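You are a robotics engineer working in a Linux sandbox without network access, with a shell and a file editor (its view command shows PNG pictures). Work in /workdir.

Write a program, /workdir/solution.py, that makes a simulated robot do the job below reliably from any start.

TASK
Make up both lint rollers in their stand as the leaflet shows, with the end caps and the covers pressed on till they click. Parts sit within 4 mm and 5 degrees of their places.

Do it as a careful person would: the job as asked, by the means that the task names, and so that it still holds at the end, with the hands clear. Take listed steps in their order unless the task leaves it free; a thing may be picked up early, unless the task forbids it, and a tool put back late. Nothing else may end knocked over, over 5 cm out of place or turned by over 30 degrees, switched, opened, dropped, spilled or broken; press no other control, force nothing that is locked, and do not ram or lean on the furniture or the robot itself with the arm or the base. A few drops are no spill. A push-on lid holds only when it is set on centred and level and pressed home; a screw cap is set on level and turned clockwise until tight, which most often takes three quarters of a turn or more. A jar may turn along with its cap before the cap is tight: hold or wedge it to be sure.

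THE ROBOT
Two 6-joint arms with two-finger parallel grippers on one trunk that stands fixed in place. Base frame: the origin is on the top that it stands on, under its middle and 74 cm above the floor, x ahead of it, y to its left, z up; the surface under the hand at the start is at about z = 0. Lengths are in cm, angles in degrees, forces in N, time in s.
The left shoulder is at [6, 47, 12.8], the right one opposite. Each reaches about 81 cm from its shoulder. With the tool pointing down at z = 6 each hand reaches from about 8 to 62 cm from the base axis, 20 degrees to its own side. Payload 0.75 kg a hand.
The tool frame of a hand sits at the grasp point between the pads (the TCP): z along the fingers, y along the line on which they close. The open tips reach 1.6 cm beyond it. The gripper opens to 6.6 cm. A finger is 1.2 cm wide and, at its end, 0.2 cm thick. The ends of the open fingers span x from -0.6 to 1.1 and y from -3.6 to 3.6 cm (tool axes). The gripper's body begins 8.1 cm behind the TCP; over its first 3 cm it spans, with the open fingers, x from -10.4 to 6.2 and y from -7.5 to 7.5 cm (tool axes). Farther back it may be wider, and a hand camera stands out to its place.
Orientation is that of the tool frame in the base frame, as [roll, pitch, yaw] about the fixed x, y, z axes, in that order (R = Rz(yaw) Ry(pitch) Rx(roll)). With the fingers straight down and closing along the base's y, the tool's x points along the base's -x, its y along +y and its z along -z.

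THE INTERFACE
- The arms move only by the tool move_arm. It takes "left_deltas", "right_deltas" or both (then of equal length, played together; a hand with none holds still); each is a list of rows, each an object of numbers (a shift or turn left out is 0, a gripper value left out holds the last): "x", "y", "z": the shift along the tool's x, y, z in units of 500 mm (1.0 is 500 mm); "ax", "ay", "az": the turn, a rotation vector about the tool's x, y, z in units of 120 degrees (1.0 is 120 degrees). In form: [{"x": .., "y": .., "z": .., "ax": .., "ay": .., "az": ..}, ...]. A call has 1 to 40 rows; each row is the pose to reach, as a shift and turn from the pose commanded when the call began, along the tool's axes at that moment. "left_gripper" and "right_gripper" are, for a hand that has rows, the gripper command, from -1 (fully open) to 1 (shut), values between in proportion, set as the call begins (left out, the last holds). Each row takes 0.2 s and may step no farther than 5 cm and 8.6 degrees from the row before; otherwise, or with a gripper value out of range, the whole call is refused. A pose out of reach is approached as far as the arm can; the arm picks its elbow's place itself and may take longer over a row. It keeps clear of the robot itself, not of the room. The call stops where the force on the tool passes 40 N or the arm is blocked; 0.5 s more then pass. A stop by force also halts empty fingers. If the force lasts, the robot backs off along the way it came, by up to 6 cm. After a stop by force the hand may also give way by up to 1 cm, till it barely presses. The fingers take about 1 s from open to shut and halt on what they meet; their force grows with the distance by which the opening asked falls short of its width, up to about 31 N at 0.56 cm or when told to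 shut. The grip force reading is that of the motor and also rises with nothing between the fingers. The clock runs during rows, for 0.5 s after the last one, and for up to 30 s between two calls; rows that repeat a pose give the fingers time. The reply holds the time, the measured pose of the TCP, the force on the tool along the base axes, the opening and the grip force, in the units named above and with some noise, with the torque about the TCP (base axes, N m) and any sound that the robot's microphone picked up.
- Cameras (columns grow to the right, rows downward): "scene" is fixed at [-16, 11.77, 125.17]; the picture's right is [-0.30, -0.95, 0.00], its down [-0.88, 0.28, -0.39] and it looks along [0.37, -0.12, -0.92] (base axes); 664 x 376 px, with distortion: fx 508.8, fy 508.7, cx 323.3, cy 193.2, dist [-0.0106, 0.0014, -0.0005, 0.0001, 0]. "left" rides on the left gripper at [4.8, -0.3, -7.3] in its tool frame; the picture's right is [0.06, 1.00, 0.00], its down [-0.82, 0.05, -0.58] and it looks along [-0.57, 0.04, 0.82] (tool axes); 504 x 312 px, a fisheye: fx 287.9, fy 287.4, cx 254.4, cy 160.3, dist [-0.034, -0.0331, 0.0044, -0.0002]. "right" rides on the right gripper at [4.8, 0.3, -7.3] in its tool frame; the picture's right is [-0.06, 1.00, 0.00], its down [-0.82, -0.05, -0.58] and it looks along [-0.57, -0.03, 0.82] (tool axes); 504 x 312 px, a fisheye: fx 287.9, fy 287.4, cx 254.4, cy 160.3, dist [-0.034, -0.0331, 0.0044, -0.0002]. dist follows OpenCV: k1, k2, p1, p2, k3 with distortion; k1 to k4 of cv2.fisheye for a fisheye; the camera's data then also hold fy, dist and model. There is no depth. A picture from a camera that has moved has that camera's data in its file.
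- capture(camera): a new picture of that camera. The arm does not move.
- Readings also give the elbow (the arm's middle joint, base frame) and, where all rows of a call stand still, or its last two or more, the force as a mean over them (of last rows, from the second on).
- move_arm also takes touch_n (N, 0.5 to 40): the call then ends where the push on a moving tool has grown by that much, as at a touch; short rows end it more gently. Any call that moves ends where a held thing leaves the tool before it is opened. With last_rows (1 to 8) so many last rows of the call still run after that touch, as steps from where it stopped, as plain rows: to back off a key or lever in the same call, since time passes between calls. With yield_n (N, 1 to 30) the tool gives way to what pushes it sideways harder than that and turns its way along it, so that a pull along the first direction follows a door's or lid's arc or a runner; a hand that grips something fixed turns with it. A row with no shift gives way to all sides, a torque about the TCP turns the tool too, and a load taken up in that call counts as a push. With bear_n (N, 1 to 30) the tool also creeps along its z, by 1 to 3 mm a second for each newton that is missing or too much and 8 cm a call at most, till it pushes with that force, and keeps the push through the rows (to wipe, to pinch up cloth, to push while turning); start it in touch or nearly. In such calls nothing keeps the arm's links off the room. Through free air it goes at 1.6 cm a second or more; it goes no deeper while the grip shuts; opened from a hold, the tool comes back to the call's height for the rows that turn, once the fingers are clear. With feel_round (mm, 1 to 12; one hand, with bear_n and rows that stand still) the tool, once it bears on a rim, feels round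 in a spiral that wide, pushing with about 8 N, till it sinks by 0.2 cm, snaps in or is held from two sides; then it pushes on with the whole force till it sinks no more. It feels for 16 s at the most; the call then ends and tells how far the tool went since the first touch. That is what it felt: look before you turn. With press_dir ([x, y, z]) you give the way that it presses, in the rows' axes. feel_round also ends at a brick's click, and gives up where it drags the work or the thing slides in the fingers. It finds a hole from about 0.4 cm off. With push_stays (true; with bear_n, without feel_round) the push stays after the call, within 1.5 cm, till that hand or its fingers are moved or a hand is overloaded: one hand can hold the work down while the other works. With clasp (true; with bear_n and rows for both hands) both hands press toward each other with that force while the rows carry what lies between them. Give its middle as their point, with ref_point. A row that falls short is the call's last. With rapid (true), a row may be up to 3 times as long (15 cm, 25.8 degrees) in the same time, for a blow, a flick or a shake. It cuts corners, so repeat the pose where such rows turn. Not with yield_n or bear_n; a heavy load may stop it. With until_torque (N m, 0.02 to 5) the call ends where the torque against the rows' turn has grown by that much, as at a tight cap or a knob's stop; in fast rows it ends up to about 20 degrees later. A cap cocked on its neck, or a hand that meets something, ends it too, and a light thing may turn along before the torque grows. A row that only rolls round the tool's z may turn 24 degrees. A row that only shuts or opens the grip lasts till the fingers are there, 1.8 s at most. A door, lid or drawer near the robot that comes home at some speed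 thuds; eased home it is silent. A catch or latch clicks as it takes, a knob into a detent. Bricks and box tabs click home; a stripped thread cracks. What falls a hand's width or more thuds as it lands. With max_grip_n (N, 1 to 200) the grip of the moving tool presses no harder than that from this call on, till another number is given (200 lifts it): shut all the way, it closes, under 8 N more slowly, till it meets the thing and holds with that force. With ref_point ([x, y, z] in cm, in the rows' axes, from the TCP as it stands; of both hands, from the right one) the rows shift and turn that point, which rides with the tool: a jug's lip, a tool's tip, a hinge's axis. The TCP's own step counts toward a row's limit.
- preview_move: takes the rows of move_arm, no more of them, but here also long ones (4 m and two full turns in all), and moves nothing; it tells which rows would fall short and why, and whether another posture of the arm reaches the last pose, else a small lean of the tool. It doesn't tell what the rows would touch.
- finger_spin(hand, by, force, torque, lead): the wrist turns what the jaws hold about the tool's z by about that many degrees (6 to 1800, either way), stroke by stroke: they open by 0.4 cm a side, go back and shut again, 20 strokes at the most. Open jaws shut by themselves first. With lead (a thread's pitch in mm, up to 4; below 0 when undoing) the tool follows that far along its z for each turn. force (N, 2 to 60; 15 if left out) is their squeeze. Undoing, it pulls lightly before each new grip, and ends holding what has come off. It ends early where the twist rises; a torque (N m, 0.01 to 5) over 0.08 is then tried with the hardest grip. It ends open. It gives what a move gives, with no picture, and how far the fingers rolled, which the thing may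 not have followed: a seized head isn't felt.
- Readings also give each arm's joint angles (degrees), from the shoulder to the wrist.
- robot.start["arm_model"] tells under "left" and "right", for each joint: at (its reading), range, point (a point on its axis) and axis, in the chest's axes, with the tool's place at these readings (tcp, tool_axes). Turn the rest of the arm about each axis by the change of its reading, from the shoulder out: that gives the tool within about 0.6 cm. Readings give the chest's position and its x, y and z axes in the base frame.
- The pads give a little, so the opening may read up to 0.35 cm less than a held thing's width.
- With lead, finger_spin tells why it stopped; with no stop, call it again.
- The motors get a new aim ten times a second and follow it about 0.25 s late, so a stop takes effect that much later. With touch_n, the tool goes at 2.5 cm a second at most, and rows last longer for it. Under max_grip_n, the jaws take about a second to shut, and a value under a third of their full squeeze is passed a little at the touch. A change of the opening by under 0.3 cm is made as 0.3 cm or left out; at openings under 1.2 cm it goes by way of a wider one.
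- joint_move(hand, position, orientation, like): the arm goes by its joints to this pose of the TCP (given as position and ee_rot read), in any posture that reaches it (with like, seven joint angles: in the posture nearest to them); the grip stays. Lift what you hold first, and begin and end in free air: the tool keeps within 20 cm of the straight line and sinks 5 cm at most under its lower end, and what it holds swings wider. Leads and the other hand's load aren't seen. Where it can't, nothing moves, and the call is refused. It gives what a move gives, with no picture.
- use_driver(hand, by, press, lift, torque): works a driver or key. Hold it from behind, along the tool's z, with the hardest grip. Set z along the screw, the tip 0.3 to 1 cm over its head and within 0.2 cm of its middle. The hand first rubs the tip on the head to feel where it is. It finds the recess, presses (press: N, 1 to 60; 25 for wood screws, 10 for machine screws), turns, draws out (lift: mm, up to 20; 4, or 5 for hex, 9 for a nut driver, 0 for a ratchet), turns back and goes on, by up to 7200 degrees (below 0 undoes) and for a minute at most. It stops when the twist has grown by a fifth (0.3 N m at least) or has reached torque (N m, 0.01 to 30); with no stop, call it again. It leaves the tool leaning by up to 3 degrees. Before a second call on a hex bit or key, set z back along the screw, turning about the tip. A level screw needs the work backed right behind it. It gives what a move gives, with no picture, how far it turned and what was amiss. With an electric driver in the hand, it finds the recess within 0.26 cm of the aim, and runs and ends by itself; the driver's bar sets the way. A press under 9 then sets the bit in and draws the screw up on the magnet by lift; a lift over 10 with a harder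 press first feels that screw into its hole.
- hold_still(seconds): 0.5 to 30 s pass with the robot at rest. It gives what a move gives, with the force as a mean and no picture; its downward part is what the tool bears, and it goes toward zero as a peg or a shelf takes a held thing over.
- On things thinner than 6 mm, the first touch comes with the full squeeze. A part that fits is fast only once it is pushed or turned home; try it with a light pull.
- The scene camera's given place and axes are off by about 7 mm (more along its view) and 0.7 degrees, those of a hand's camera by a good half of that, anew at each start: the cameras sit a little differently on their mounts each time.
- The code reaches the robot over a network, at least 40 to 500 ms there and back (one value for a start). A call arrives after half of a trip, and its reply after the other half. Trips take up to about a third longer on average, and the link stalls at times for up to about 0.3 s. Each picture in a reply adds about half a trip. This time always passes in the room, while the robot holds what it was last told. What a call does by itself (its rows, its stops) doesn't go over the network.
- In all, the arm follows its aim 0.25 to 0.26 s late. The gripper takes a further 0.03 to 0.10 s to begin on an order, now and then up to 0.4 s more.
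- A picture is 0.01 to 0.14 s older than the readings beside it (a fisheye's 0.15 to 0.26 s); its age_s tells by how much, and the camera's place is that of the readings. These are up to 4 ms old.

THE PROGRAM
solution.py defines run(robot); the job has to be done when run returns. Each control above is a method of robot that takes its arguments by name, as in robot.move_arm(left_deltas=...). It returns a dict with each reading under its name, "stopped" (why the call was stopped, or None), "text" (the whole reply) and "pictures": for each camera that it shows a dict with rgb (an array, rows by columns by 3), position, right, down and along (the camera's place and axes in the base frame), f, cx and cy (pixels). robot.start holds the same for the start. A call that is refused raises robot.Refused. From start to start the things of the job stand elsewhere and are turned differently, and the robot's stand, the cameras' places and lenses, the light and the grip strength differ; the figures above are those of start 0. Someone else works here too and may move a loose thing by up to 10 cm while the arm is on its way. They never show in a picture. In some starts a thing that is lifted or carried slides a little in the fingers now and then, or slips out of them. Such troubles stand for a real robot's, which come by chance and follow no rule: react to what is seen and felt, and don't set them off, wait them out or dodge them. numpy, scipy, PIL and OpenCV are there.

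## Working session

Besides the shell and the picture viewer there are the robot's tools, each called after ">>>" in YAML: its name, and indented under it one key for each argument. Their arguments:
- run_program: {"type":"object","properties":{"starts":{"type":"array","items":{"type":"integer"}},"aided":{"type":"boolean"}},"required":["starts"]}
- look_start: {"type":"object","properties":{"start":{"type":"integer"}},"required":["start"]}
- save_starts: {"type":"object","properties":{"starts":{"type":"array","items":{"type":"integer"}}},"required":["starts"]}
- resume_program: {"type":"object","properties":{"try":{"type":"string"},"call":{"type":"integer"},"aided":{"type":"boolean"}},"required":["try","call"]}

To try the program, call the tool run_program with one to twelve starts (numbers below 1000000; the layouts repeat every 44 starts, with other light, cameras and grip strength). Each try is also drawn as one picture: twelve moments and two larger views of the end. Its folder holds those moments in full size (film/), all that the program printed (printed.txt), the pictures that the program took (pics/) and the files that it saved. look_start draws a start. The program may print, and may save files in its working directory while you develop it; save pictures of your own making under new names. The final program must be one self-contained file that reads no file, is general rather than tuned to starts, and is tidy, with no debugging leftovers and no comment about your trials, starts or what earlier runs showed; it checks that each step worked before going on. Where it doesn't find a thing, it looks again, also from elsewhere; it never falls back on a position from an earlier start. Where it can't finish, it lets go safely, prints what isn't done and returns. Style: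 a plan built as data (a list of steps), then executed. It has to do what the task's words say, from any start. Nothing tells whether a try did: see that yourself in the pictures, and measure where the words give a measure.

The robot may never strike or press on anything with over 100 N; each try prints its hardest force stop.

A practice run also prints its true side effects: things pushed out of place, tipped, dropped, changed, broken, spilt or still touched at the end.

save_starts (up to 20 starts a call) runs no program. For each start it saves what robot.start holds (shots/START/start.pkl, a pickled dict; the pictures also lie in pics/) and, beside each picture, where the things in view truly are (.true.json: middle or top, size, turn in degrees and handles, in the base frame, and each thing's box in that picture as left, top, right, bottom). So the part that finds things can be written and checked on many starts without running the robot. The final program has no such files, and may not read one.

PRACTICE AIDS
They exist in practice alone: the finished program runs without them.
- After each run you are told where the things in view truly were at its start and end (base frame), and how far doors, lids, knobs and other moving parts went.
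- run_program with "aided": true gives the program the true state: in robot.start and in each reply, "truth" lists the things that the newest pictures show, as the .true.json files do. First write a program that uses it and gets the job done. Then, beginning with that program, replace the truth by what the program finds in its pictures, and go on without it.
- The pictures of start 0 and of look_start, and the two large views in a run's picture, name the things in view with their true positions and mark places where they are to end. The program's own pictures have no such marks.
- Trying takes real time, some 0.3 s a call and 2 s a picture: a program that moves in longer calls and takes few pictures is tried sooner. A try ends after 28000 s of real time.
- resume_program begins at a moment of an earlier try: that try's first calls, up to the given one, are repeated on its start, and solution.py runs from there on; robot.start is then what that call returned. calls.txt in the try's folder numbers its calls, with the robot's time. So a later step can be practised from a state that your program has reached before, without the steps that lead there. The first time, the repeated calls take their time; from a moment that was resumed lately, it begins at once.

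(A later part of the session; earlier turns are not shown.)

```bash
cd /workdir && cat src/c_view.py
```

```text
# ---------------------------------------------------------------- pictures

def camera_pose(picture):
    pose = shift(picture["position"])
    pose[:3, :3] = Rotation.from_matrix(np.transpose([picture[k] for k in ("right", "down", "along")])).as_matrix()
    return pose


def tones(rgb):
    """Logarithms of brightness, of red over green and of blue over green."""
    r, g, b = np.moveaxis(np.log(np.maximum(rgb, 0) + 6), -1, 0)
    return np.array([(r + g + b) / 3, r - g, b - g])


def likeness(colour, tone):
    """How much a tone looks like a colour; across an edge of that colour it drops by up to 1."""
    light, red, blue = tone
    return {"mat": lambda: 2 * blue - 0.4 * light,
            "white": lambda: light,
            "blue": lambda: ramp(-red, 0.18, 0.55),
            "pink": lambda: ramp(red, 0.25, 0.65) * ramp(blue, -0.1, 0.08),
            "clear blue": lambda: ramp(-red, 0.03, 0.14),
            "clear pink": lambda: ramp(red + blue / 2, 0.04, 0.27),
            "core": lambda: ramp(light, 4.9, 3.5),
            "paper": lambda: ramp(light, 4.0, 5.0) * ramp(np.hypot(red, blue), 0.17, 0.08)}[colour]()


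def contrast(colour, inside, outside):
    """How clearly a colour ends between two tones."""
    light, red, blue = inside - outside
    if colour == "tinted":
        return np.minimum(2 * np.sqrt(np.maximum(light, 0) ** 2 + 6 * red ** 2 + 6 * blue ** 2), 1.2)
    step = {"paper": 2 * np.sqrt(light ** 2 + 6 * red ** 2 + 6 * blue ** 2),
            "clear blue": 5 * (blue - red), "clear pink": 4 * red}
    if colour in step:
        return np.minimum(step[colour], 1.2) * ramp(likeness(colour, inside), 0, 0.1)
    return likeness(colour, inside) - likeness(colour, outside)


@dataclass
class Match:
    """Outline points of a shape, each with the plane through the camera in which its edge was seen."""
    view: "View"
    thing: Thing
    shape: object
    points: np.ndarray
    planes: np.ndarray
    expected: int
    grain: float  # the pixels that count as one, which are more than one from close by

    def errors(self):
        seen = place(inv(self.view.pose) @ self.thing.pose_in(self.view), self.points)
        return self.view.focal[0] / self.grain * (unit(seen) * self.planes).sum(1)


class View:
    """A picture, with the camera's pose and the state of both arms when it was taken."""

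    def __init__(self, picture, arm=None):
        self.arm, self.pose = arm, camera_pose(picture)
        self.rgb = picture["rgb"].astype(np.float32)
        self.focal = np.array([picture["f"], picture.get("fy", picture["f"])])
        self.centre = np.array([picture["cx"], picture["cy"]])
        self.fisheye = np.r_[np.flip(picture["dist"]), 1] if picture.get("model") == "fisheye" else None
        if arm:
            self.rgb /= arm.colour_cast.astype(np.float32)
            self.states = {each: (each.joints, each.reading, each.opening) for each in arm.cell.arms}
            self.locate()

    def locate(self):
        self.tools = {arm: arm.true_tool(joints, reading) for arm, (joints, reading, _) in self.states.items()}
        self.pose = self.tools[self.arm] @ self.arm.camera_mount

    @property
    def eye(self):
        return self.pose[:3, 3]

    def project(self, points):
        seen = place(inv(self.pose), points)
        if self.fisheye is None:
            return seen[..., :2] / seen[..., 2:] * self.focal + self.centre
        off_axis = norm(seen[..., :2], axis=-1, keepdims=True) + 1e-9
        angle = np.arctan2(off_axis, seen[..., 2:])
        angle *= np.polyval(self.fisheye, np.minimum(angle ** 2, 1.5))
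        return seen[..., :2] * angle / off_axis * self.focal + self.centre

    def framed(self, pixels, border=4):
        return ((pixels > border) & (pixels < np.array(self.rgb.shape[1::-1]) - 1 - border)).all(-1)

    def colours(self, pixels):
        return cv2.remap(self.rgb, pixels.astype(np.float32), None, cv2.INTER_CUBIC,
                         borderMode=cv2.BORDER_REPLICATE)

    def samples(self, points):
        """The tones at those of the points that are in sight."""
        pixels = self.project(points)
        return tones(self.colours(pixels[None])[0][self.framed(pixels) & ~self.behind_arms(points)])

    def behind_arms(self, points):
        """Whether a finger or the other arm is in the way of each point."""
        rays, hidden = points - self.eye, np.zeros(len(points), bool)
        for arm, (joints, _, opening) in self.states.items():
            eye, local = place(inv(self.tools[arm]), self.eye), rays @ self.tools[arm][:3, :3]
            for side in (1, -1):
                faces = ConvexHull(finger_corners(opening, side)).equations
                rate = local @ faces[:, :3].T
                cuts = (0.12 - faces[:, 3] - faces[:, :3] @ eye) / rate
                hidden |= np.where(rate < 0, cuts, 0).max(1) < np.where(rate > 0, cuts, 1).min(1)
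            if arm is not self.arm:
                hidden |= through_balls(self.eye, points, arm.balls(joints, HAND_BALLS))
        return hidden

    def shows(self, part):
        axis = place(part.pose_in(self), np.outer([0.1, 0.5, 0.9], part.length * Z))
        return (self.framed(self.project(axis), 15) & (part.carrier is not None or ~self.behind_arms(axis))).any()

    def outline(self, thing, shape):
        """The part of a shape's silhouette that nothing known hides or blends with."""
        pose = thing.pose_in(self)
        points, across = shape.outline(place(inv(pose), self.eye))
        world = place(pose, points + 0.1 * across)
        shown = self.framed(self.project(world)) & ~self.behind_arms(world)
        for other in self.arm.cell.things():
            local = inv(other.pose_in(self))
            for body in (*other.shapes, *other.screens):
                if body.opaque and body is not shape and shown.any():
                    depth = 9 if body.colour == shape.colour else 0.985
                    ends = self.eye + depth * (world[shown] - self.eye)
                    shown[shown] = ~body.crossed(place(local, self.eye), place(local, ends))
        return points[shown], across[shown]

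    def match(self, thing, reach):
        """Looks for the edges of the thing's shapes within so many pixels of where they are expected."""
        pose, matches = thing.pose_in(self), []
        to_camera = inv(self.pose) @ pose
        for shape in thing.shapes:
            points, across = self.outline(thing, shape)
            if len(points):
                pixels = self.project(place(pose, points))
                outward = (self.project(place(pose, points + 0.01 * across)) - pixels) / 0.01
                grain = max(1, 0.06 * np.median(norm(outward, axis=1)))
                offset, clear = self.edges(pixels, grain * unit(outward), max(reach / grain, 2.5), shape.colour)
                seen, planes = place(to_camera, points), across @ to_camera[:3, :3].T
                planes -= seen * (grain * offset / norm(outward, axis=1) / (seen ** 2).sum(1))[:, None]
                matches.append(Match(self, thing, shape, points[clear], unit(planes)[clear], len(points), grain))
        return matches

    def edges(self, pixels, outward, reach, colour):
        """Along each outward line: where the colour ends, and whether it clearly does."""
        steps = np.arange(-np.ceil(reach) - 4, np.ceil(reach) + 4.1, 0.5)
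        lines = pixels[:, None] + steps[:, None] * outward[:, None]
        along = outward[:, None, ::-1] * [-1, 1]
        rgb = sum(self.colours(lines + k * along) for k in (-1, 0, 1)) / 3
        tone, row = tones(rgb), np.arange(len(pixels))[:, None]
        drop = contrast(colour, tone[..., 5:-11], tone[..., 11:-5])
        best = np.argmax(drop * (1 - 0.3 * (steps[8:-8] / reach) ** 2), 1)[:, None]
        at, window = best + 8, np.arange(-3, 4)
        slope = -np.gradient((rgb * unit(rgb[row, at - 4] - rgb[row, at + 4])).sum(-1), axis=1)
        at = at + window[np.argmax(slope[row, at + window], 1), None] + window
        weights = np.maximum(slope[row, at] - 0.4 * slope[row, at].max(1, keepdims=True), 0) + 1e-9
        return (weights * steps[at]).sum(1) / weights.sum(1), drop[row, best][:, 0] > 0.3

    def best_overlay(self, things, moves):
        """Of these small moves of the whole scene, the one that lays the things' outlines on their edges."""
        tone, score = tones(cv2.GaussianBlur(self.rgb, (0, 0), 1.5)), 0
        for thing in things:
            for shape in thing.shapes:
                points, across = shape.outline(place(inv(thing.pose), self.eye))
                if isinstance(shape, Lathe):
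                    points, across = points[::3], across[::3]
                image = likeness(shape.colour, tone).astype(np.float32)
                pixels = [self.project(place(moves @ thing.pose, points + depth * across))
                          for depth in ((-0.3, 1.0) if isinstance(shape, Lathe) else (-0.9, 0.9))]
                inside, outside = (cv2.remap(image, p.astype(np.float32), None, cv2.INTER_LINEAR) for p in pixels)
                drop = np.clip(inside - outside, -0.3, 0.7) * (self.framed(pixels[0]) & self.framed(pixels[1]))
                score = score + drop.mean(1) * (2 if shape.colour == "mat" else 1)
        return moves[np.argmax(score)]


def through_balls(eyes, points, balls):
    """Whether the line from an eye to a point passes through any of the balls."""
    rays, offsets = (points - eyes)[..., None, :], balls[:, :3] - eyes[..., None, :]
    nearest = np.clip((rays * offsets).sum(-1) / (rays * rays).sum(-1), 0, 1)
    return (norm(offsets - nearest[..., None] * rays, axis=-1) < balls[:, 3]).any(-1)


def adjust(assign, sizes, matches, scale, start=None):
    """Finds the values, each of about its given size, that best explain the matches when assigned."""
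    weights = np.repeat([2 / np.sqrt(1 + match.expected / 15) for match in matches],
                        [len(match.points) for match in matches]) if matches else 0

    def misfit(values):
        assign(values * sizes)
        errors = np.concatenate([[]] + [match.errors() for match in matches])
        return np.r_[weights * np.sign(errors) * scale * np.sqrt(np.log1p((errors / scale) ** 2)), values]

    first = np.zeros(len(sizes)) if start is None else start / sizes
    values = least_squares(misfit, first, ftol=1e-3, max_nfev=15).x * sizes
    assign(values)
    return values


def agreement(matches):
    """The share of the expected outline that was seen at its place, as a mean over the colours."""
    counts = {}
    for match in matches:
        count = np.array([(abs(match.errors()) < 1.2).sum(), match.expected])
        counts[match.shape.colour] = counts.get(match.shape.colour, 0) + count
    if not counts:
        return 0
    good, expected = np.transpose(list(counts.values()))
    mean = np.average(np.sqrt(good / expected), weights=expected / (expected + 40)) ** 2
    return mean * expected.sum() / (expected.sum() + 15)


def fit(leeways, views, doubt, nudge=False):
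    """Corrects the poses of things, each within its leeway, by edges that may be so many cm off.

    With nudge, the cameras may move a little too. Tells for each thing how well its edges then agree.
    """
    movers = {**leeways, **dict.fromkeys(views * nudge, (np.eye(4), np.repeat([0.05, 0.002], 3)))}
    starts, sizes = [mover.pose for mover in movers], np.array([own for _, own in movers.values()])
    free, values = sizes > 1e-3, None

    def assign(numbers):
        sixes = np.zeros(sizes.shape)
        sixes[free] = numbers
        for (mover, (frame, _)), start, six in zip(movers.items(), starts, sixes):
            mover.pose = start @ frame @ twist(six) @ inv(frame)

    for share in (1, 0.6, 0.3, 0.1):
        matches = []
        for (thing, (frame, _)), view in itertools.product(leeways.items(), views):
            scale = view.focal[0] / norm((thing.pose_in(view) @ frame)[:3, 3] - view.eye)
            matches += view.match(thing, np.clip(share * doubt * scale, 2.5, 30))
        values = adjust(assign, sizes[free], matches, 0.6 + 3 * share * doubt, values)
    return [agreement([match for match in matches if match.thing is thing]) for thing in leeways]


def fit_best(part, guesses, views, doubt, least=0.0):
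    """Fits a part from each of these poses and keeps the best fit, or None if none agrees well enough."""
    best, best_pose = least - 0.04, None
    for part.pose in guesses:
        near = sorted((view for view in views if view.shows(part)), key=lambda view: norm(view.eye - part.middle))
        merit = fit({part: part.free(doubt)}, near[:6], doubt)[0] if len(near) > 1 else -1
        if merit > best + 0.04:
            best, best_pose = merit, part.pose
    part.pose = best_pose


class Haze:
    """The space over the table in small cubes, each with the colours that the views show there."""

    STEP, LEVELS, RIM = 0.5, 25, 24
    COLOURS = ("blue", "pink", "clear blue", "clear pink", "paper", "core")

    def __init__(self, cell, views, low, high):
        self.ground = np.stack(np.meshgrid(*map(np.arange, low, high, [self.STEP] * 2), 0.0, indexing="ij"),
                               -1)[:, :, 0]
        self.ground[..., 2] = cell.support(self.ground)
        self.points = points = self.ground + np.arange(self.LEVELS)[:, None, None, None] * self.STEP * Z
        coarse = points[::3, ::3, ::3]
        total, count = np.zeros(points.shape[:3] + (len(self.COLOURS),), np.float32), np.zeros(points.shape[:3])
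        for view in views:
            tone, pixels = tones(cv2.GaussianBlur(view.rgb, (0, 0), 0.8)), view.project(points)
            hidden = view.behind_arms(coarse.reshape(-1, 3)).reshape(coarse.shape[:3])
            hidden = np.kron(hidden, np.ones((3, 3, 3), bool))[tuple(map(slice, count.shape))]
            shown = view.framed(pixels) & ~hidden
            columns, rows = np.rint(pixels[shown]).astype(int).T
            total[shown] += np.stack([likeness(colour, tone) for colour in self.COLOURS], -1)[rows, columns]
            count += shown
        padding = [(0, 0), (self.RIM, self.RIM), (self.RIM, self.RIM)]
        self.shares = {colour: np.pad(total[..., i] / (count + 0.3).astype(np.float32), padding, "edge")
                       for i, colour in enumerate(self.COLOURS)}
        self.shares["taken"] = np.zeros_like(self.shares["core"])
        self.seen = count[3] >= 2

    def mean_at(self, colour, offsets):
        """For every spot on the ground, the mean share of a colour at these offsets from it."""
        cubes = np.rint(offsets / self.STEP).astype(int) + [self.RIM, self.RIM, 0]
        cubes, (rows, columns) = cubes[(cubes[:, 2] >= 0) & (cubes[:, 2] < self.LEVELS)], self.seen.shape
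        return sum(self.shares[colour][k, i:i + rows, j:j + columns] for i, j, k in cubes) / max(len(cubes), 1)

    def claim(self, blocks):
        """Marks the cubes that something known fills."""
        inner = self.shares["taken"][:, self.RIM:-self.RIM, self.RIM:-self.RIM]
        for block in blocks:
            inner[block.distance(self.points) < 0.3] = 1

    def guesses(self, part):
        """The likeliest resting poses of a part: the best few upright ones and the best few lying ones."""
        rests, scores = np.array(part.rests()), []
        for rest in rests:
            probes = [(shape.colour, *(place(rest, points) for points in shape.probes())) for shape in part.shapes]
            scores.append(sum(self.mean_at(colour, inside) - self.mean_at(colour, outside)
                              - 3 * self.mean_at("taken", inside) for colour, inside, outside in probes))
        scores, axes = np.where(self.seen, scores, 0), rests[:, :3, 2]
        for family in (axes[:, 2] > 0.5, axes[:, 2] < 0.5):
            for _ in range(4):
                k, i, j = np.unravel_index(np.argmax(scores * family[:, None, None]), scores.shape)
                if family[k] and scores[k, i, j] > 0.15:
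                    yield shift(self.ground[i, j]) @ rests[k]
                    near = norm(self.ground - self.ground[i, j], axis=-1) < 2.5
                    scores[(axes @ axes[k] > 0.85)[:, None, None] & near] = 0
```

```bash
cd /workdir && cat src/d_arm.py
```

```text
# ---------------------------------------------------------------- one arm

class Arm:
    """An arm, its readings and what is known of their errors."""

    # Expected size of the errors: six joint offsets, the shoulder's pose, the camera's mount.
    ERROR_SIZES = np.r_[rad([1.5, 1, 1, 3, 3, 3]), [0.5] * 3, rad([0.3, 0.3, 0.01]), [0.5] * 3, rad([0.5] * 3)]
    MARGIN, SPACING = 3, 4  # kept from things when moving freely, and in addition from the other arm

    def __init__(self, cell, side, start):
        self.cell, self.side = cell, side
        self.signs = np.array([-1, 1, 1, -1, 1, -1] if side == "left" else [1] * 6)
        self.shoulder = shift(SHOULDERS[side])
        self.errors = np.zeros(len(self.ERROR_SIZES))
        self.colour_cast = np.ones(3)
        self.update(start)
        self.aim, self.drag = self.joints, np.zeros(6)
        self.mount = inv(self.reading) @ camera_pose(start["pictures"][side])

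    def update(self, reply):
        self.joints = rad(np.delete(reply[f"{self.side}_joint angles"], 2)) * self.signs
        self.opening = reply[f"{self.side}_width"]
        self.force = np.array(reply[f"{self.side}_ft_force"])
        self.reading = shift(reply[f"{self.side}_position"])
        self.reading[:3, :3] = Rotation.from_euler("xyz", reply[f"{self.side}_ee_rot"], degrees=True).as_matrix()

    @property
    def load(self):
        return next((part for part in self.cell.parts if part.carrier is self), None)

    # ---- where it truly is

    @property
    def base(self):
        return self.shoulder @ twist(self.errors[6:12])

    def true_links(self, joints):
        return [self.base @ link for link in links(joints + self.errors[:6])]

    def true_tool(self, joints, reading):
        return self.true_links(joints)[2] @ inv(self.shoulder @ links(joints)[2]) @ reading

    @property
    def tool(self):
        return self.true_tool(self.joints, self.reading)

    world = tool

    def pose_in(self, view):
        return view.tools[self]

    @property
    def camera_mount(self):
        return twist(self.errors[12:]) @ self.mount

    def solve(self, tools):
        """Joint readings that truly give tool pose(s), for both bends of the wrist."""
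        joints = postures(inv(self.base) @ tools) - self.errors[:6]
        within = ((joints > JOINT_RANGE[0]) & (joints < JOINT_RANGE[1])).all(-1, keepdims=True)
        return np.where(within, joints, np.nan)

    def postures_along(self, tools):
        """Joint readings for true tool poses that follow on from the present one."""
        path = [self.joints]
        for both in np.swapaxes(postures(inv(self.base) @ np.array(tools)) - self.errors[:6], 0, 1):
            steps = (both - path[-1] + np.pi) % (2 * np.pi) - np.pi
            path.append(path[-1] + steps[np.argmin(norm(steps, axis=1))])
        if not (abs(np.clip(path[-1], *JOINT_RANGE) - path[-1]) < rad(3)).all():
            raise Trouble(f"the {self.side} arm cannot reach that far")
        return np.array(path[1:])

    # ---- what it would touch

    def balls(self, joints, on_tool):
        """The balls that ride on the tool, then those round the forearm and the upper arm."""
        upper, fore, tool = self.true_links(joints)
        return np.concatenate([placed_balls(tool, on_tool), placed_balls(fore, FOREARM_BALLS),
                               placed_balls(upper, UPPER_BALLS)], -2)

    def hand_balls(self):
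        load = [placed_balls(self.load.pose, self.load.balls())] if self.load else []
        return np.vstack([finger_balls(self.opening), HAND_BALLS] + load)

    def apart(self, joints):
        """How much farther than it has to be the other arm is, in each of these postures."""
        other = self.cell.other(self)
        others = other.balls(other.joints, other.hand_balls())
        return ball_gaps(self.balls(joints, self.hand_balls()), others).min(-1) - self.SPACING

    def gaps(self, joints):
        """For each of these postures, the free space to each block, to the other arm and to the arm itself."""
        on_tool = self.hand_balls()
        balls = self.balls(joints, on_tool)
        far_from_wrist = np.flatnonzero(norm(on_tool[:, :3] + HAND * Z, axis=1) > 10)
        return np.vstack([clearances(balls, self.cell.blocks()).min(-1), self.apart(joints),
                          ball_gaps(balls[:, far_from_wrist], balls[:, len(on_tool):]).min(-1) + 2.5]).T

    def roomy(self, joints):
        return joints[self.gaps(joints).min(1) > self.MARGIN]

    def way_to(self, goal):
        """Postures that lead to the goal clear of everything (two trees grown toward each other)."""
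        ends = np.array([self.joints, goal])
        end_gaps = self.gaps(ends) - 0.3

        def free_part(a, b):
            steps = np.linspace(a, b, int(joint_distance(a, b) / 1.5) + 2)
            needed = (end_gaps + 0.15 * joint_distance(steps[:, None], ends)[..., None]).min(1)
            blocked = np.flatnonzero((self.gaps(steps) < np.minimum(needed, self.MARGIN)).any(1))
            return steps[max(blocked[0] - 2, 0)] if len(blocked) else b

        if free_part(ends[0], goal) is goal:
            return [goal]
        trees = [[[ends[0]]], [[goal]]]
        for attempt in range(600):
            target = ends[0] + self.cell.random.random() * (goal - ends[0])
            target = np.clip(target + self.cell.random.normal(0, 0.35 + attempt / 300, 6), *JOINT_RANGE)
            for tree in trees[::(-1) ** attempt]:
                branch = tree[np.argmin(joint_distance(np.array([way[-1] for way in tree]), target))]
                wanted, target = target, free_part(branch[-1], target)
                tree.append(branch + [target])
            if target is wanted:
                break
        else:
            raise Trouble(f"there is no free way for the {self.side} arm")
        way = trees[0][-1] + trees[1][-1][-2::-1]
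        way = list(np.vstack([np.linspace(a, b, 4) for a, b in zip(way, way[1:])]))
        stops, at = [], 0
        while at < len(way) - 1:
            at = next((i for i in range(len(way) - 1, at, -1) if free_part(way[at], way[i]) is way[i]), at + 1)
            stops.append(way[at])
        return stops

    # ---- moving

    def travel(self, goal):
        """Goes to a posture through free air."""
        start = self.joints
        for stop in self.way_to(goal):
            for joints in np.linspace(start, stop, int(deg(abs(stop - start).max()) / 70) + 2)[1:]:
                self.swing(joints)
            start = stop

    def swing(self, joints):
        drag = np.clip(self.drag + (joints - self.joints) / rad(0.3), -1, 1)
        outreach = norm(links(joints)[2][:2, 3])
        aim = joints + JOINT_SLACK * drag - rad([0, 1.2, 0.3, 0, 0, 0]) * outreach / 48
        pose = self.shoulder @ links(aim)[2]
        try:
            self.order("joint_move", aim, hand=self.side, position=pose[:3, 3].tolist(),
                       orientation=Rotation.from_matrix(pose[:3, :3]).as_euler("xyz", True).tolist(),
                       like=np.insert(deg(aim * self.signs), 2, 0).tolist())
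        except self.cell.robot.Refused:
            self.play(np.linspace(self.aim, aim, int(joint_distance(self.aim, aim) / 1.5) + 3)[1:])
        self.drag = drag

    def order(self, control, aim, **arguments):
        reply = self.cell.call(control, **arguments)
        self.aim = aim
        if reply["stopped"] or "out of reach" in reply["text"]:
            self.aim, self.drag = self.joints, np.zeros(6)
            raise Stopped(f"a move of the {self.side} arm ended early ({reply['stopped'] or 'out of reach'})")

    def play(self, aims, **options):
        """Commands these postures one after the other."""
        for first in range(0, len(aims), 40):
            batch = np.array(aims[first:first + 40])
            rows = [untwist(pose) / np.repeat([50, rad(120)], 3) for pose in inv(links(self.aim)[2]) @ links(batch)[2]]
            rows = [dict(zip(("x", "y", "z", "ax", "ay", "az"), row.tolist())) for row in rows]
            self.order("move_arm", batch[-1], **{f"{self.side}_deltas": rows}, **options)

    def slide(self, goal, speed=6.0, push=0 * Z):
        """Takes the tool straight to a true pose at so many cm a second, perhaps pushing harder by a force."""
        tool = self.tool
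        six = gap(tool, goal)
        shares = np.linspace(0, 1, int(max(norm(six[:3]), 20 * norm(six[3:])) / (0.2 * speed)) + 3)
        path = self.postures_along([moved(tool, six * share) for share in shares])
        if self.apart(path).min() < 1:
            self.cell.other(self).park()
        strain = jacobian(self.joints)[:, :3] @ push / JOINT_STIFFNESS
        drag, aims = self.drag, []
        for joints, step, share in zip(path[1:], np.diff(path, axis=0), shares[1:]):
            drag = np.clip(drag + step / rad(0.1), -1, 1)
            aims.append(self.aim + joints - path[0] + JOINT_SLACK * (drag - self.drag) + share * strain)
        self.play(aims)
        self.drag = drag

    def reach(self, goal, within=0.15, height=0.25, speed=6.0):
        """Slides to a pose through free air, and takes up what it falls short by."""
        for attempt in range(5):
            six = gap(self.tool, goal)
            if norm(six[:2]) < within and abs(six[2]) < height and norm(six[3:]) < within / 10:
                return
            if attempt > 1 and norm(six[:3]) > 1:
                raise Stopped(f"the {self.side} arm is held up")
            self.slide(goal, speed)

    def creep(self, goal, way, step, limit=0.75):
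        """Nears a pose along a way in short steps, till it is there or held up. Tells how far it is from it."""
        left, lag = gap(self.tool, goal)[:3] @ way, 0
        while left > 0.12:
            length = min(left, step)
            target = shift((length - left) * way) @ goal
            stray = gap(target, self.tool)
            stray[:3] -= stray[:3] @ way * way
            self.slide(moved(target, 0.4 * stray), speed=3)
            short, left = gap(self.tool, target)[:3] @ way, gap(self.tool, goal)[:3] @ way
            lag = max(lag + short, 0)
            if lag > min(limit, 0.15 + left) and short > length / 2:
                break
        return left

    @contextlib.contextmanager
    def close_work(self, extra=0.0):
        """After trouble in here, the tool first rises to its present height, and by so much more."""
        height = self.tool[2, 3] + extra
        try:
            yield
        except Trouble:
            self.slide(shift((height - self.tool[2, 3]) * Z) @ self.tool, speed=4)
            raise

    def grip(self, opening, force=200):
        value = float(np.clip(1 - 2 * opening / FULL_OPENING, -1, 1))
        self.play([self.aim], max_grip_n=force, **{f"{self.side}_gripper": value})

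    def park(self):
        posture = self.solve(shift([32, 0.97 * self.shoulder[1, 3], 32]) @ aimed(0, 90))[0]
        if joint_distance(self.joints, posture) > 5:
            self.travel(posture)

    # ---- looking

    def look(self):
        self.cell.call("hold_still", seconds=0.5)
        return View(self.cell.robot.capture(camera=self.side)["pictures"][self.side], self)

    def facing(self, target, azimuth, elevation, roll, distance):
        """Tool pose(s) from which the camera sees the target just beyond the fingertips."""
        sight = shift(target) @ aimed(azimuth, elevation, roll) @ shift(-np.multiply.outer(distance, Z))
        return sight @ about(1, rad(25)) @ shift(-self.mount[:3, 3])

    def observe(self, points, elevations, distances, earlier=(), in_the_way=()):
        """Takes a picture that shows the points well, and from another side than the earlier views."""
        if self.opening < FULL_OPENING - 0.3:
            self.grip(FULL_OPENING)
        target, other = points.mean(0), self.cell.other(self)
        ranges = np.transpose([(0, 360), elevations, (0, 360), distances])
        joints = self.solve(self.facing(target, *self.cell.random.uniform(*ranges, (2500, 4)).T)).reshape(-1, 6)
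        joints = joints[abs(joints[:, 3]) < rad(135)][:700]
        tools = self.true_links(joints)[2]
        cameras = tools @ self.camera_mount
        eyes, seen = cameras[:, :3, 3], place(inv(cameras), points)
        others = np.vstack([other.balls(other.joints, np.vstack([finger_balls(other.opening), HAND_BALLS]))]
                           + [placed_balls(part.world, part.balls()) for part in in_the_way])
        shown = ((abs(seen[..., :2]) < seen[..., 2:] * [1.0, 0.5]).all(-1)
                 & ~through_balls(self.camera_mount[:3, 3], place(inv(tools), points), finger_balls(FULL_OPENING + 0.1))
                 & ~through_balls(eyes[:, None], points, others))
        merit = 3 * shown.mean(1) - 0.05 * norm(eyes - target, axis=1) - 0.002 * joint_distance(self.joints, joints)
        for view in earlier:
            merit -= 1.5 * (unit(eyes - target) @ unit(view.eye - target)) ** 2
        best = joints[np.argsort(-merit)]
        for batch in np.array_split(best, len(best) // 50 + 1):
            for posture in self.roomy(batch)[:3]:
                try:
                    self.travel(posture)
                    return self.look()
                except Stopped:
                    raise
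                except Trouble:
                    continue
        raise Trouble(f"there is no place to look from for the {self.side} hand")
```

```bash
cd /workdir && cat src/e_cell.py src/f_grasp.py
```

```text
# ---------------------------------------------------------------- the workplace

# Where the right hand looks at the stand from: azimuth, elevation, roll, distance. The left one mirrors it.
SURVEY = np.array([(-60, 80, 135, 24), (-30, 80, 90, 24), (30, 35, 90, 42), (0, 65, -45, 32),
                   (0, 35, 0, 32), (60, 35, -90, 42), (30, 50, -135, 32), (60, 65, 180, 32)])
LEAFLET_FOOT, TALLEST_LOOSE = 20.2, 12
FOUND = 0.4  # the agreement of its edges at which a thing counts as seen


class Cell:
    """The robot and all that it knows of its workplace."""

    def __init__(self, robot):
        self.robot = robot
        self.random = np.random.default_rng(0)
        self.arms = [Arm(self, side, robot.start) for side in SHOULDERS]
        self.board, self.stand = make_scenery()
        self.parts = (make_roller(self.stand, "large", "blue", 1.2, 1.32, 2.65, 10)
                      + make_roller(self.stand, "small", "pink", 0.95, 1.0, 2.15, 8))
        self.cradles, self.snaps = [], 0

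    def other(self, arm):
        return self.arms[arm is self.arms[0]]

    def nearest_arm(self):
        return min(self.arms, key=lambda arm: norm(arm.tool[:2, 3] - self.stand.pose[:2, 3]))

    def things(self):
        return [thing for thing in [self.stand] + self.parts if thing.pose is not None]

    def missing(self):
        return [part for part in self.parts if part.pose is None]

    def call(self, control, **arguments):
        reply = getattr(self.robot, control)(**arguments)
        for arm in self.arms:
            arm.update(reply)
        self.snaps += any(line.startswith("heard") and ("snap" in line or "click" in line)
                          for line in reply["text"].splitlines())
        return reply

    # ---- what is in the way

    def furniture(self):
        leaflet = self.board.pose @ shift(LEAFLET_FOOT * X) @ about(1, rad(20)) @ shift([5, 0, 14])
        return [Block(leaflet, (5, 24, 14.5)), Block(self.stand.pose, (5, 10, STAND_TOP))] + self.cradles + [
            Block(self.stand.pose @ shift(socket), (2.1, 2.1, COLLAR_TOP), True) for socket in SOCKETS.values()]

    def blocks(self, without=None):
        """Everything to keep off. While a part is missing, that is all the space in which it may be."""
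        ground = [Block(shift(-50 * Z), (200, 200, 50 + TALLEST_LOOSE * bool(self.missing()))),
                  Block(self.board.pose, (*BOARD_HALF, BOARD_TOP)), Block(np.eye(4), (6, 6, 150), True)]
        standing = [part for part in self.things()[1:] if part is not without and part.carrier not in self.arms]
        return ground + self.furniture() + [block for part in standing for block in part.blocks()]

    def support(self, points):
        """Height of the board, or of the table, under each point."""
        return BOARD_TOP * (abs(place(inv(self.board.pose), points)[..., :2]) < BOARD_HALF).all(-1)

    # ---- calibration

    def survey(self):
        """Looks at the stand from all round with both hands, and learns their errors from it."""
        self.board.pose = self.stand.pose = shift([28, 0, 0])
        for arm in self.arms:
            arm.grip(FULL_OPENING)
            arm.park()
        self.find_board(View(self.robot.capture(camera="scene")["pictures"]["scene"]))
        target, views, matches = place(self.stand.pose, 3 * Z), [], []
        for arm, mirror in zip(self.arms, (-1, 1)):
            bearing = deg(np.arctan2(*(target - arm.shoulder[:3, 3])[1::-1]))
            for azimuth, elevation, roll, distance in SURVEY * [mirror, 1, mirror, 1]:
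                tools = arm.facing(target, bearing + azimuth, elevation, roll, distance * np.array([1, 1.2, 0.85, 1.4]))
                choices = np.swapaxes(arm.solve(tools), 0, 1).reshape(-1, 6)
                choices = choices[abs(choices[:, 3]) < rad(135)]
                for posture in arm.roomy(choices)[:1]:
                    arm.travel(posture)
                    views.append(arm.look())
                    found = self.register(views[-1])
                    matches += found if agreement(found) > FOUND else []
            arm.park()
            if len({match.view for match in matches if match.view.arm is arm}) < 4:
                raise Trouble(f"the {arm.side} hand does not see the stand")
        if agreement(self.calibrate(matches)) < FOUND:
            raise Trouble("the pictures of the stand do not agree")
        for view in views:
            view.locate()
        self.balance_colours(views)
        return views

    def find_board(self, view):
        """Lays board and stand where the scene picture shows them."""
        self.board.pose = shift([30, 0, 0])
        for span, step, turn in ((16, 1.0, 0), (1.5, 0.5, 4)):
            self.stand.pose = self.board.pose @ shift(STAND_ON_BOARD)
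            slides = np.arange(-span, span + 0.1, step)
            moves = np.array([moved(self.board.pose, [x, y, 0, 0, 0, rad(yaw)]) for x, y, yaw in
                              itertools.product(slides, slides, range(-turn, turn + 1))]) @ inv(self.board.pose)
            self.board.pose = view.best_overlay([self.board, self.stand], moves) @ self.board.pose
        self.stand.pose = self.board.pose @ shift(STAND_ON_BOARD)

    def register(self, view):
        """Matches board and stand in a picture whose camera pose may be some degrees off."""
        scenery, angles = [self.board, self.stand], rad(np.arange(-11, 11.1, 1))
        turns = about(0, angles)[:, None, None] @ about(1, angles)[:, None] @ about(2, rad([-5, 0, 5]))
        start = view.best_overlay(scenery, view.pose @ turns.reshape(-1, 4, 4) @ inv(view.pose))
        start, values = inv(start) @ view.pose, None
        view.pose = start
        for reach in (14, 10, 6, 4, 3):
            matches = view.match(self.board, reach) + view.match(self.stand, reach)
            values = adjust(lambda six: setattr(view, "pose", start @ twist(six)),
                            np.repeat([1.5, 0.1], 3), matches, max(reach / 5, 0.5), values)
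        return matches

    def calibrate(self, matches):
        """Finds the errors of both arms, and the poses of board and stand, from all the matches."""
        views, values = list(dict.fromkeys(match.view for match in matches)), None
        board, count = self.board.pose, len(Arm.ERROR_SIZES)

        def assign(numbers):
            self.arms[0].errors, self.arms[1].errors, on_table, on_board = np.split(
                numbers, [count, 2 * count, 2 * count + 3])
            self.board.pose = board @ twist(np.insert(on_table, [2] * 3, 0))
            self.stand.pose = self.board.pose @ shift(STAND_ON_BOARD) @ twist(np.insert(on_board, [2] * 3, 0))
            for view in views:
                view.locate()

        sizes = np.r_[Arm.ERROR_SIZES, Arm.ERROR_SIZES, 3, 3, 0.05, 0.1, 0.1, 0.005]
        for scale in (20, 3, 1):
            values = adjust(assign, sizes, matches, scale, values)
        matches = [match for view in views for thing in (self.board, self.stand) for match in view.match(thing, 3)]
        adjust(assign, sizes, matches, 1, values)
        return matches

    def balance_colours(self, views):
        """Takes each camera's colour cast out of its pictures, by the colour of the mat."""
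        spots = place(self.board.pose, list(itertools.product(range(-14, 15, 2), range(-34, 35, 2), [BOARD_TOP])))
        for arm in self.arms:
            own = [view for view in views if view.arm is arm]
            light, red, blue = np.median(np.hstack([view.samples(spots) for view in own]), axis=1) - MAT_TONE
            cast = np.exp(light + np.array([red, 0, blue]) - (red + blue) / 3)
            arm.colour_cast = arm.colour_cast * cast
            for view in own:
                view.rgb /= cast.astype(np.float32)

    # ---- finding parts

    def search(self, views=()):
        """Finds the missing parts: first where they are likely to be, then all over the table."""
        views, likely = list(views), [part.last_seen for part in self.missing() if part.last_seen is not None]
        if len(likely) < len(self.missing()):
            likely += [(14, -30), (38, -32), (42, -8), (42, 12), place(self.board.pose, 22 * Y)[:2]]
        anywhere = sorted(itertools.product((12, 28, 44), range(-44, 45, 22)),
                          key=lambda spot: norm(spot - np.array(likely[0])))
        for spots in [likely] + [[spot] for spot in anywhere]:
            for spot in spots:
                views += self.overlook(np.r_[spot, 3], 2 if len(spots) > 2 else 3)
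            far = self.board.pose[0, 3] + LEAFLET_FOOT + 2
            self.identify(views, np.maximum(np.min(spots, 0) - 22, (0, -70)), np.minimum(np.max(spots, 0) + 22, (far, 70)))
            if not self.missing():
                return
        raise Trouble(f"the {self.missing()[0].name} is nowhere to be seen")

    def overlook(self, spot, count):
        arm = min(self.arms, key=lambda arm: norm(spot - arm.shoulder[:3, 3]) + 100 * bool(arm.load))
        self.other(arm).park()
        views, standing = [], [part for part in self.parts if part.fitted]
        for _ in range(count):
            views.append(arm.observe(spot + np.vstack([5 * ring(5), 11 * ring(9)]), (50, 85), (30, 40), views, standing))
        return views

    def identify(self, views, low, high):
        """Gives a pose to each missing part that the views show between two corners on the table."""
        haze = Haze(self, views, low, high)
        haze.claim(self.furniture() + [block for part in self.things()[1:] for block in part.blocks()])
        for part in 2 * sorted(self.missing(), key=lambda part: list(KINDS).index(part.kind)):
            if part.pose is not None:
                continue
            fit_best(part, haze.guesses(part), views, 0.8, FOUND)
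            if part.pose is not None:
                haze.claim(part.blocks())
                self.note_cradles(part)

    def note_cradles(self, part):
        if part.kind == "handle" and part.last_seen is None:
            turn = about(2, np.arctan2(part.pose[1, 2], part.pose[0, 2]))
            self.cradles += [Block(shift(place(part.pose, height * Z) * [1, 1, 0]) @ turn, (0.6, 1.8, 4.4))
                             for height in (2.1, part.length - 3)]


# ---------------------------------------------------------------- choosing a grasp

HOVER, LIFT, GAP = 7, 7, 1.5  # before gripping, after gripping, and before going in
TIP = np.array([0.22, 0, 1.6])
# How much wider than a part the fingers open, how far their tips pass its axis at most, and the cost of that.
ROOMY, SNUG = (2.0, 1.0, 0.0), (0.9, 0.4, 1.5)


@dataclass
class Grasp:
    arm: Arm
    posture: np.ndarray  # from which the hand sets out
    hold: np.ndarray  # the tool's pose in the part's frame
    opening: float


def opening_for(part, spare=ROOMY[0]):
    return min(part.width + spare, FULL_OPENING)


def awkwardness(arm, ways, opening, blocks):
    """Rates ways of the tool (way, pose along it) by free space and by the joints' reserve.

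    Gives the cost of each way, infinite if it cannot be gone, and the postures along it.
    """
    joints = arm.solve(ways)
    reserve = deg(np.minimum(joints - JOINT_RANGE[0], JOINT_RANGE[1] - joints).min((-2, -1)))
    bend = deg(abs(joints[..., 4]).min(-1))
    possible = (reserve > 3) & (bend > 12) & (np.ptp(joints, axis=-2).max(-1) < rad(100))
    cost = np.full(possible.shape, np.inf)
    on_tool = np.vstack([finger_balls(opening), HAND_BALLS])
    balls = arm.balls(joints[possible], on_tool)
    wanted = np.r_[np.clip(1.4 - 0.25 * on_tool[:, 2], 1, 3.5), np.full(balls.shape[-2] - len(on_tool), 4)]
    tight = np.maximum(1 - clearances(balls, blocks) / wanted, 0).max((-2, -1))
    cost[possible] = (np.where(tight < 1, 2 * tight ** 2, np.inf).sum(0) + ramp(reserve[possible], 12, 0) ** 2
                      + ramp(bend[possible], 35, 10) ** 2 + ramp(deg(abs(joints[possible][:, 0, 3])), 100, 170))
    return cost.min(0), joints[np.argmin(cost, 0), np.arange(len(ways))]


def ways_in(part, tools):
    """For tool poses in the part's frame: the way down to its seat and away again."""
    seated, start = part.seat @ tools, shift((part.stroke + GAP + 1.5) * Z)
    return np.stack([start @ seated, shift(part.stroke / 2 * Z) @ seated, seated, seated @ shift(-HOVER * Z)], 1)


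def choose_grasp(cell, part):
    """The grasp with most room both where the part is and where it is to go."""
    best, choice, kind = np.inf, None, KINDS[part.kind]
    for (spare, depth, cost), arm, height, pitch, roll in itertools.product(
            (ROOMY, SNUG), cell.arms, part.holds, kind.pitches, (0, 180)):
        if cost > best:
            break
        holds = shift(height * Z) @ aimed(np.arange(0, 360, 10), pitch, roll) @ shift(min(kind.beyond, depth) * Z - TIP)
        at, opening = part.world @ holds, opening_for(part, spare)
        taking, postures = awkwardness(arm, np.stack([at @ shift(-HOVER * Z), at, shift(LIFT * Z) @ at], 1),
                                       opening, cell.blocks())
        taking += cost + 6 * at[:, 2, 1] ** 2 * (abs(part.world[2, 2]) < 0.7) + 0.02 * abs(pitch - kind.pitches[1])
        if taking.min() < best:
            cost = taking.min() + awkwardness(arm, ways_in(part, holds), opening_for(part), cell.blocks(part))[0].min()
            if cost < best:
                best, choice = cost, Grasp(arm, postures[np.argmin(taking), 0], holds[np.argmin(taking)], opening)
    if choice is None:
        raise Trouble(f"there is no way to grip the {part.name}")
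    return choice


def choose_push(cell, part):
    """The steepest way to set the shut fingertips on the part's top that leaves the hand room."""
    best, choice = np.inf, None
    for arm, pitch, roll in itertools.product(cell.arms, range(85, 44, -10), (0, 180)):
        lowest_edge = np.array([FINGER[0, 1 if roll else 2], 0, TIP[2]])
        holds = shift(part.length * Z) @ aimed(np.arange(0, 360, 10), pitch, roll) @ shift(-lowest_edge)
        at = part.world @ holds
        cost, postures = awkwardness(arm, np.stack([shift(3.5 * Z) @ at, at], 1), 0, cell.blocks(part))
        if cost.min() - pitch / 100 < best:
            best, choice = cost.min() - pitch / 100, Grasp(arm, postures[np.argmin(cost), 0], holds[np.argmin(cost)], 0)
    if choice is None:
        raise Trouble(f"there is no way to press the {part.name}")
    return choice
```

```bash
cd /workdir && cat src/g_steps.py src/h_plan.py
```

```text
# ---------------------------------------------------------------- the steps

def lose(part):
    """Forgets where a part is, so that it will be looked for."""
    part.last_seen = part.middle[:2]
    part.pose = part.carrier = None
    part.fitted = part.clicked = False


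def check_hold(arm):
    part = arm.load
    if arm.opening < 0.6:
        lose(part)
        raise Trouble(f"the {part.name} has left the fingers")


def set_out(cell, grasp):
    cell.other(grasp.arm).park()
    grasp.arm.grip(grasp.opening)
    grasp.arm.travel(grasp.posture)
    return grasp.arm


def close_on(part, grasp):
    """Brings the fingers round a part and shuts them. Tells whether they have it."""
    arm, goal = grasp.arm, part.world @ grasp.hold
    if arm.creep(goal, goal[:3, 2], 0.9) > 0.45:
        return False
    arm.reach(goal, within=0.12, height=0.15, speed=4)
    arm.grip(0, KINDS[part.kind].squeeze)
    if abs(arm.opening - part.width + 0.1) > 0.6:
        arm.grip(grasp.opening)
        return False
    return True


def take(cell, part):
    """Picks a part up, looking at it on the way in since it may have been moved."""
    def still_there(doubt):
        return fit({part: part.resting(doubt)}, [arm.look()], doubt)[0] > 0.25

    grasp = choose_grasp(cell, part)
    arm = set_out(cell, grasp)
    with arm.close_work(extra=4):
        there = still_there(1.0)
        if there:
            arm.reach(part.world @ grasp.hold @ shift(-3.5 * Z), within=0.25, speed=4)
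        if not (there and still_there(0.4) and close_on(part, grasp)):
            lose(part)
            raise Trouble(f"the {part.name} is not where it was")
    part.pose, part.carrier, low = inv(grasp.hold), arm, arm.tool
    arm.slide(shift(LIFT * Z) @ low, speed=5)
    part.taken_from = arm.joints, low
    check_hold(arm)


def let_go(arm, part):
    """Opens the fingers and draws them back."""
    arm.grip(opening_for(part))
    arm.slide(arm.tool @ shift(-HOVER * Z), speed=5)


def put_back(arm):
    """Lays the part that an arm holds down where it came from."""
    part = arm.load
    arm.cell.other(arm).park()
    arm.travel(part.taken_from[0])
    arm.creep(part.taken_from[1], -Z, 0.5)
    lose(part)
    let_go(arm, part)


def held_over_seat(part, height):
    """The tool pose that holds the part so high over its seat."""
    return in_line(part.world, part.seat @ shift(height * Z)) @ inv(part.pose)


def carry(cell, part):
    """Brings a held part over its seat, from the side that leaves the arm most room."""
    arm = part.carrier
    tools = about(2, rad(np.arange(0, 360, 10))) @ inv(part.pose)
    cost, postures = awkwardness(arm, ways_in(part, tools), opening_for(part), cell.blocks())
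    if np.isinf(cost.min()):
        raise Trouble(f"the {part.name} cannot be put in as it is held")
    cell.other(arm).park()
    arm.travel(postures[np.argmin(cost), 0])
    check_hold(arm)


def look_at(cell, part, arm, count):
    """Pictures of a part and what it goes on: so many from the other hand, and one from this."""
    reach = min(part.length, 7) if part.carrier is arm else part.length
    points = place(part.world, np.outer(np.linspace(-7, reach, 9), Z))
    beside = [other for other in cell.parts if other.fitted and other.colour != part.colour]
    views = []
    for _ in range(count):
        views.append(cell.other(arm).observe(points[points[:, 2] > 3], (0, 45), (18, 32), views, beside))
    return views + [arm.look()]


def footing(cell, part):
    """Puts what is under a part back at its proper place, and tells how it may be off."""
    under = [other for other in cell.parts if other.fitted and other.colour == part.colour and other is not part]
    for other in under:
        other.pose = shift(other.offset)
    return {other: other.seated() for other in under} or {cell.stand: (np.eye(4), [0.5, 0.5, 0.15, 0, 0, 0.05])}


def measure(cell, part, views):
    """Measures a part against what it goes on. Tells whether both were seen."""
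    seen = fit({part: part.free(0.6), **footing(cell, part)}, views, 0.8, nudge=True)
    return min(seen[0], max(seen[1:])) > 0.3


def line_up(cell, part):
    """Measures a held part, which may have turned between the pads, until it is in line with its seat."""
    arm, pads = part.carrier, shift(TIP - KINDS[part.kind].beyond * Z)
    turns = pads @ about(1, np.array([0, 1, -1, 2, -2]) * min(0.3, 2.5 / part.length)) @ inv(pads)
    for _ in range(4):
        before, views = part.pose, look_at(cell, part, arm, 2)
        check_hold(arm)
        fit_best(part, turns @ before, views, 1.0)
        if part.pose is None or not measure(cell, part, views):
            part.pose = before
        elif part.misplacement()[0] < 1 and part.misplacement()[2] < 5:
            return
        else:
            carry(cell, part)
    raise Trouble(f"the {part.name} cannot be seen well enough")


def lower(arm, part):
    """Slides a part down to its seat, in short steps while it enters."""
    arm.reach(held_over_seat(part, part.stroke + 1.2), within=0.2, height=0.3, speed=3)
    with arm.close_work(extra=0.5):
        for height, step in ((max(part.stroke - 3.5, 0.05), 0.4), (0.05, 1.0)):
            if part.misplacement()[1] > height + 0.45:
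                left = arm.creep(held_over_seat(part, height), -part.seat[:3, 2], step)
                check_hold(arm)
                if left > KINDS[part.kind].short:
                    raise Trouble(f"the {part.name} did not go on")


def check_seat(cell, part, arm):
    """Makes sure that a part stands on its seat."""
    found, part.fitted = None, False
    for count in (1, 2, 2):
        part.pose = shift(part.offset)
        if part.kind == "cover":
            part.fitted = covered(cell, part, look_at(cell, part, arm, 2))
        elif measure(cell, part, look_at(cell, part, arm, count)):
            found, (beside, above, lean) = part.world, part.misplacement()
            unpressed = KINDS[part.kind].clicks and not part.clicked
            part.fitted = beside < 0.5 and above < (1.0 if unpressed else 0.4) and lean < 8
        if part.fitted:
            return
    lose(part)
    part.pose = found
    raise Trouble(f"the {part.name} is not on its seat")


def covered(cell, cover, views):
    """The edges of a cover that is on are faint, but it tints the roll under it."""
    roll = next(part for part in cell.parts if (part.kind, part.colour) == ("roll", cover.colour))
    roll.shapes[0].colour = "tinted"
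    seen = fit(footing(cell, cover), views, 0.8, nudge=True)
    axis = place(roll.world, np.outer(np.linspace(0.2, 0.7, 8), roll.length * Z))
    tint = likeness(f"clear {cover.colour}", np.hstack([view.samples(axis) for view in views[:-1]]))
    return max(seen) > 0.3 and (tint > 0.2).sum() > len(tint) / 2


def set_in_place(cell, part):
    if cell.missing():
        cell.search()
    if not part.carrier:
        take(cell, part)
    arm = cell.nearest_arm()
    if part.carrier in cell.arms:
        arm, snaps = part.carrier, cell.snaps
        carry(cell, part)
        line_up(cell, part)
        lower(arm, part)
        part.hand_to(part.base)
        part.clicked = cell.snaps > snaps
        let_go(arm, part)
    check_seat(cell, part, arm)


def press_home(cell, part):
    """Presses on a part with the shut fingertips, harder and harder until it clicks."""
    push = choose_push(cell, part)
    arm, touch, snaps = set_out(cell, push), part.world @ push.hold, cell.snaps
    with arm.close_work():
        arm.reach(shift(1.2 * Z) @ touch)
        arm.creep(shift(-Z) @ touch, -Z, 0.4, limit=0.4)
        at_touch = arm.aim
        with contextlib.suppress(Stopped):
            for _ in range(10):
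                if cell.snaps == snaps and gap(touch, arm.tool)[2] > -1:
                    arm.slide(arm.tool, push=-5 * Z)
            arm.play(np.linspace(arm.aim, at_touch, 4)[1:])
        part.clicked = cell.snaps > snaps
    arm.reach(shift(4 * Z) @ touch, within=0.6, height=0.8)
    arm.grip(FULL_OPENING)
    check_seat(cell, part, arm)
    if not part.clicked:
        raise Trouble(f"the {part.name} did not click")


def stand_upright(cell, cover):
    """A roller has some play in its socket: if it leans there, takes it by its cover and centres it."""
    def off_centre():
        return norm(place(inv(centred) @ cover.world, cover.length * Z)[:2])

    centred = cell.stand.pose @ shift(cover.base.offset + cover.offset)
    arm = cell.nearest_arm()
    arm.park()
    check_seat(cell, cover, arm)
    if off_centre() > 0.25:
        grasp = choose_grasp(cell, cover)
        arm = set_out(cell, grasp)
        arm.reach(cover.world @ grasp.hold @ shift(-3.5 * Z), within=0.25, speed=4)
        if close_on(cover, grasp):
            arm.reach(in_line(cover.world, centred) @ grasp.hold, within=0.1, speed=2)
        let_go(arm, cover)
        check_seat(cell, cover, arm)
        if off_centre() > 0.33:
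            raise Trouble(f"the roller with the {cover.name} still leans")
    cover.upright = True


def look_round(cell, _):
    cell.search(cell.survey())


def draw_back(cell, _):
    for arm in sorted(cell.arms, key=lambda arm: -arm.tool[2, 3]):
        if arm.load:
            put_back(arm)
        arm.park()


# ---------------------------------------------------------------- the plan

ATTEMPTS = 6


@dataclass
class Step:
    text: str
    action: object
    part: Part = None
    sign: str = None  # what holds of the part once the step is done, and as long as it stays done
    attempts: int = 0
    finished: bool = False

    @property
    def done(self):
        return getattr(self.part, self.sign) if self.part else self.finished


def make_plan(cell):
    plan = [Step("look over the workplace", look_round)]
    for kind, handling in KINDS.items():
        for part in (part for part in cell.parts if part.kind == kind):
            plan.append(Step(f"set the {part.name} in its place", set_in_place, part, "fitted"))
            if handling.clicks:
                plan.append(Step(f"press the {part.name} on till it clicks", press_home, part, "clicked"))
    plan += [Step(f"stand the roller with the {part.name} upright", stand_upright, part, "upright")
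             for part in cell.parts if part.kind == "cover"]
    return plan + [Step("draw the hands back", draw_back)]


def recover(cell, regrip):
    """After trouble: finds out what the hands still hold, and perhaps lays it down to grip it anew."""
    cell.call("hold_still", seconds=1.0)
    for arm in cell.arms:
        if arm.load:
            check_hold(arm)
            if regrip:
                put_back(arm)


@contextlib.contextmanager
def attempt(cell, text):
    try:
        yield
    except (Trouble, cell.robot.Refused) as trouble:
        print(f"Could not {text}: {trouble}.")


def execute(cell, plan):
    """Works at the first step that is not done, until all are or one has failed too often."""
    while (step := next((step for step in plan if not step.done), None)) and step.attempts < ATTEMPTS:
        step.attempts += 1
        with attempt(cell, step.text):
            step.action(cell, step.part)
            step.finished = True
            continue
        with attempt(cell, "carry on as before"):
            recover(cell, regrip=step.attempts % 2 == 0)
    if step:
        with attempt(cell, "clear the hands"):
            draw_back(cell, None)


def run(robot):
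    warnings.filterwarnings("ignore", "Gimbal lock")
    cell = Cell(robot)
    plan = make_plan(cell)
    execute(cell, plan)
    left = [step.text for step in plan if not step.done]
    print("Not done: " + "; ".join(left) + "." if left else "Both lint rollers are made up.")
```

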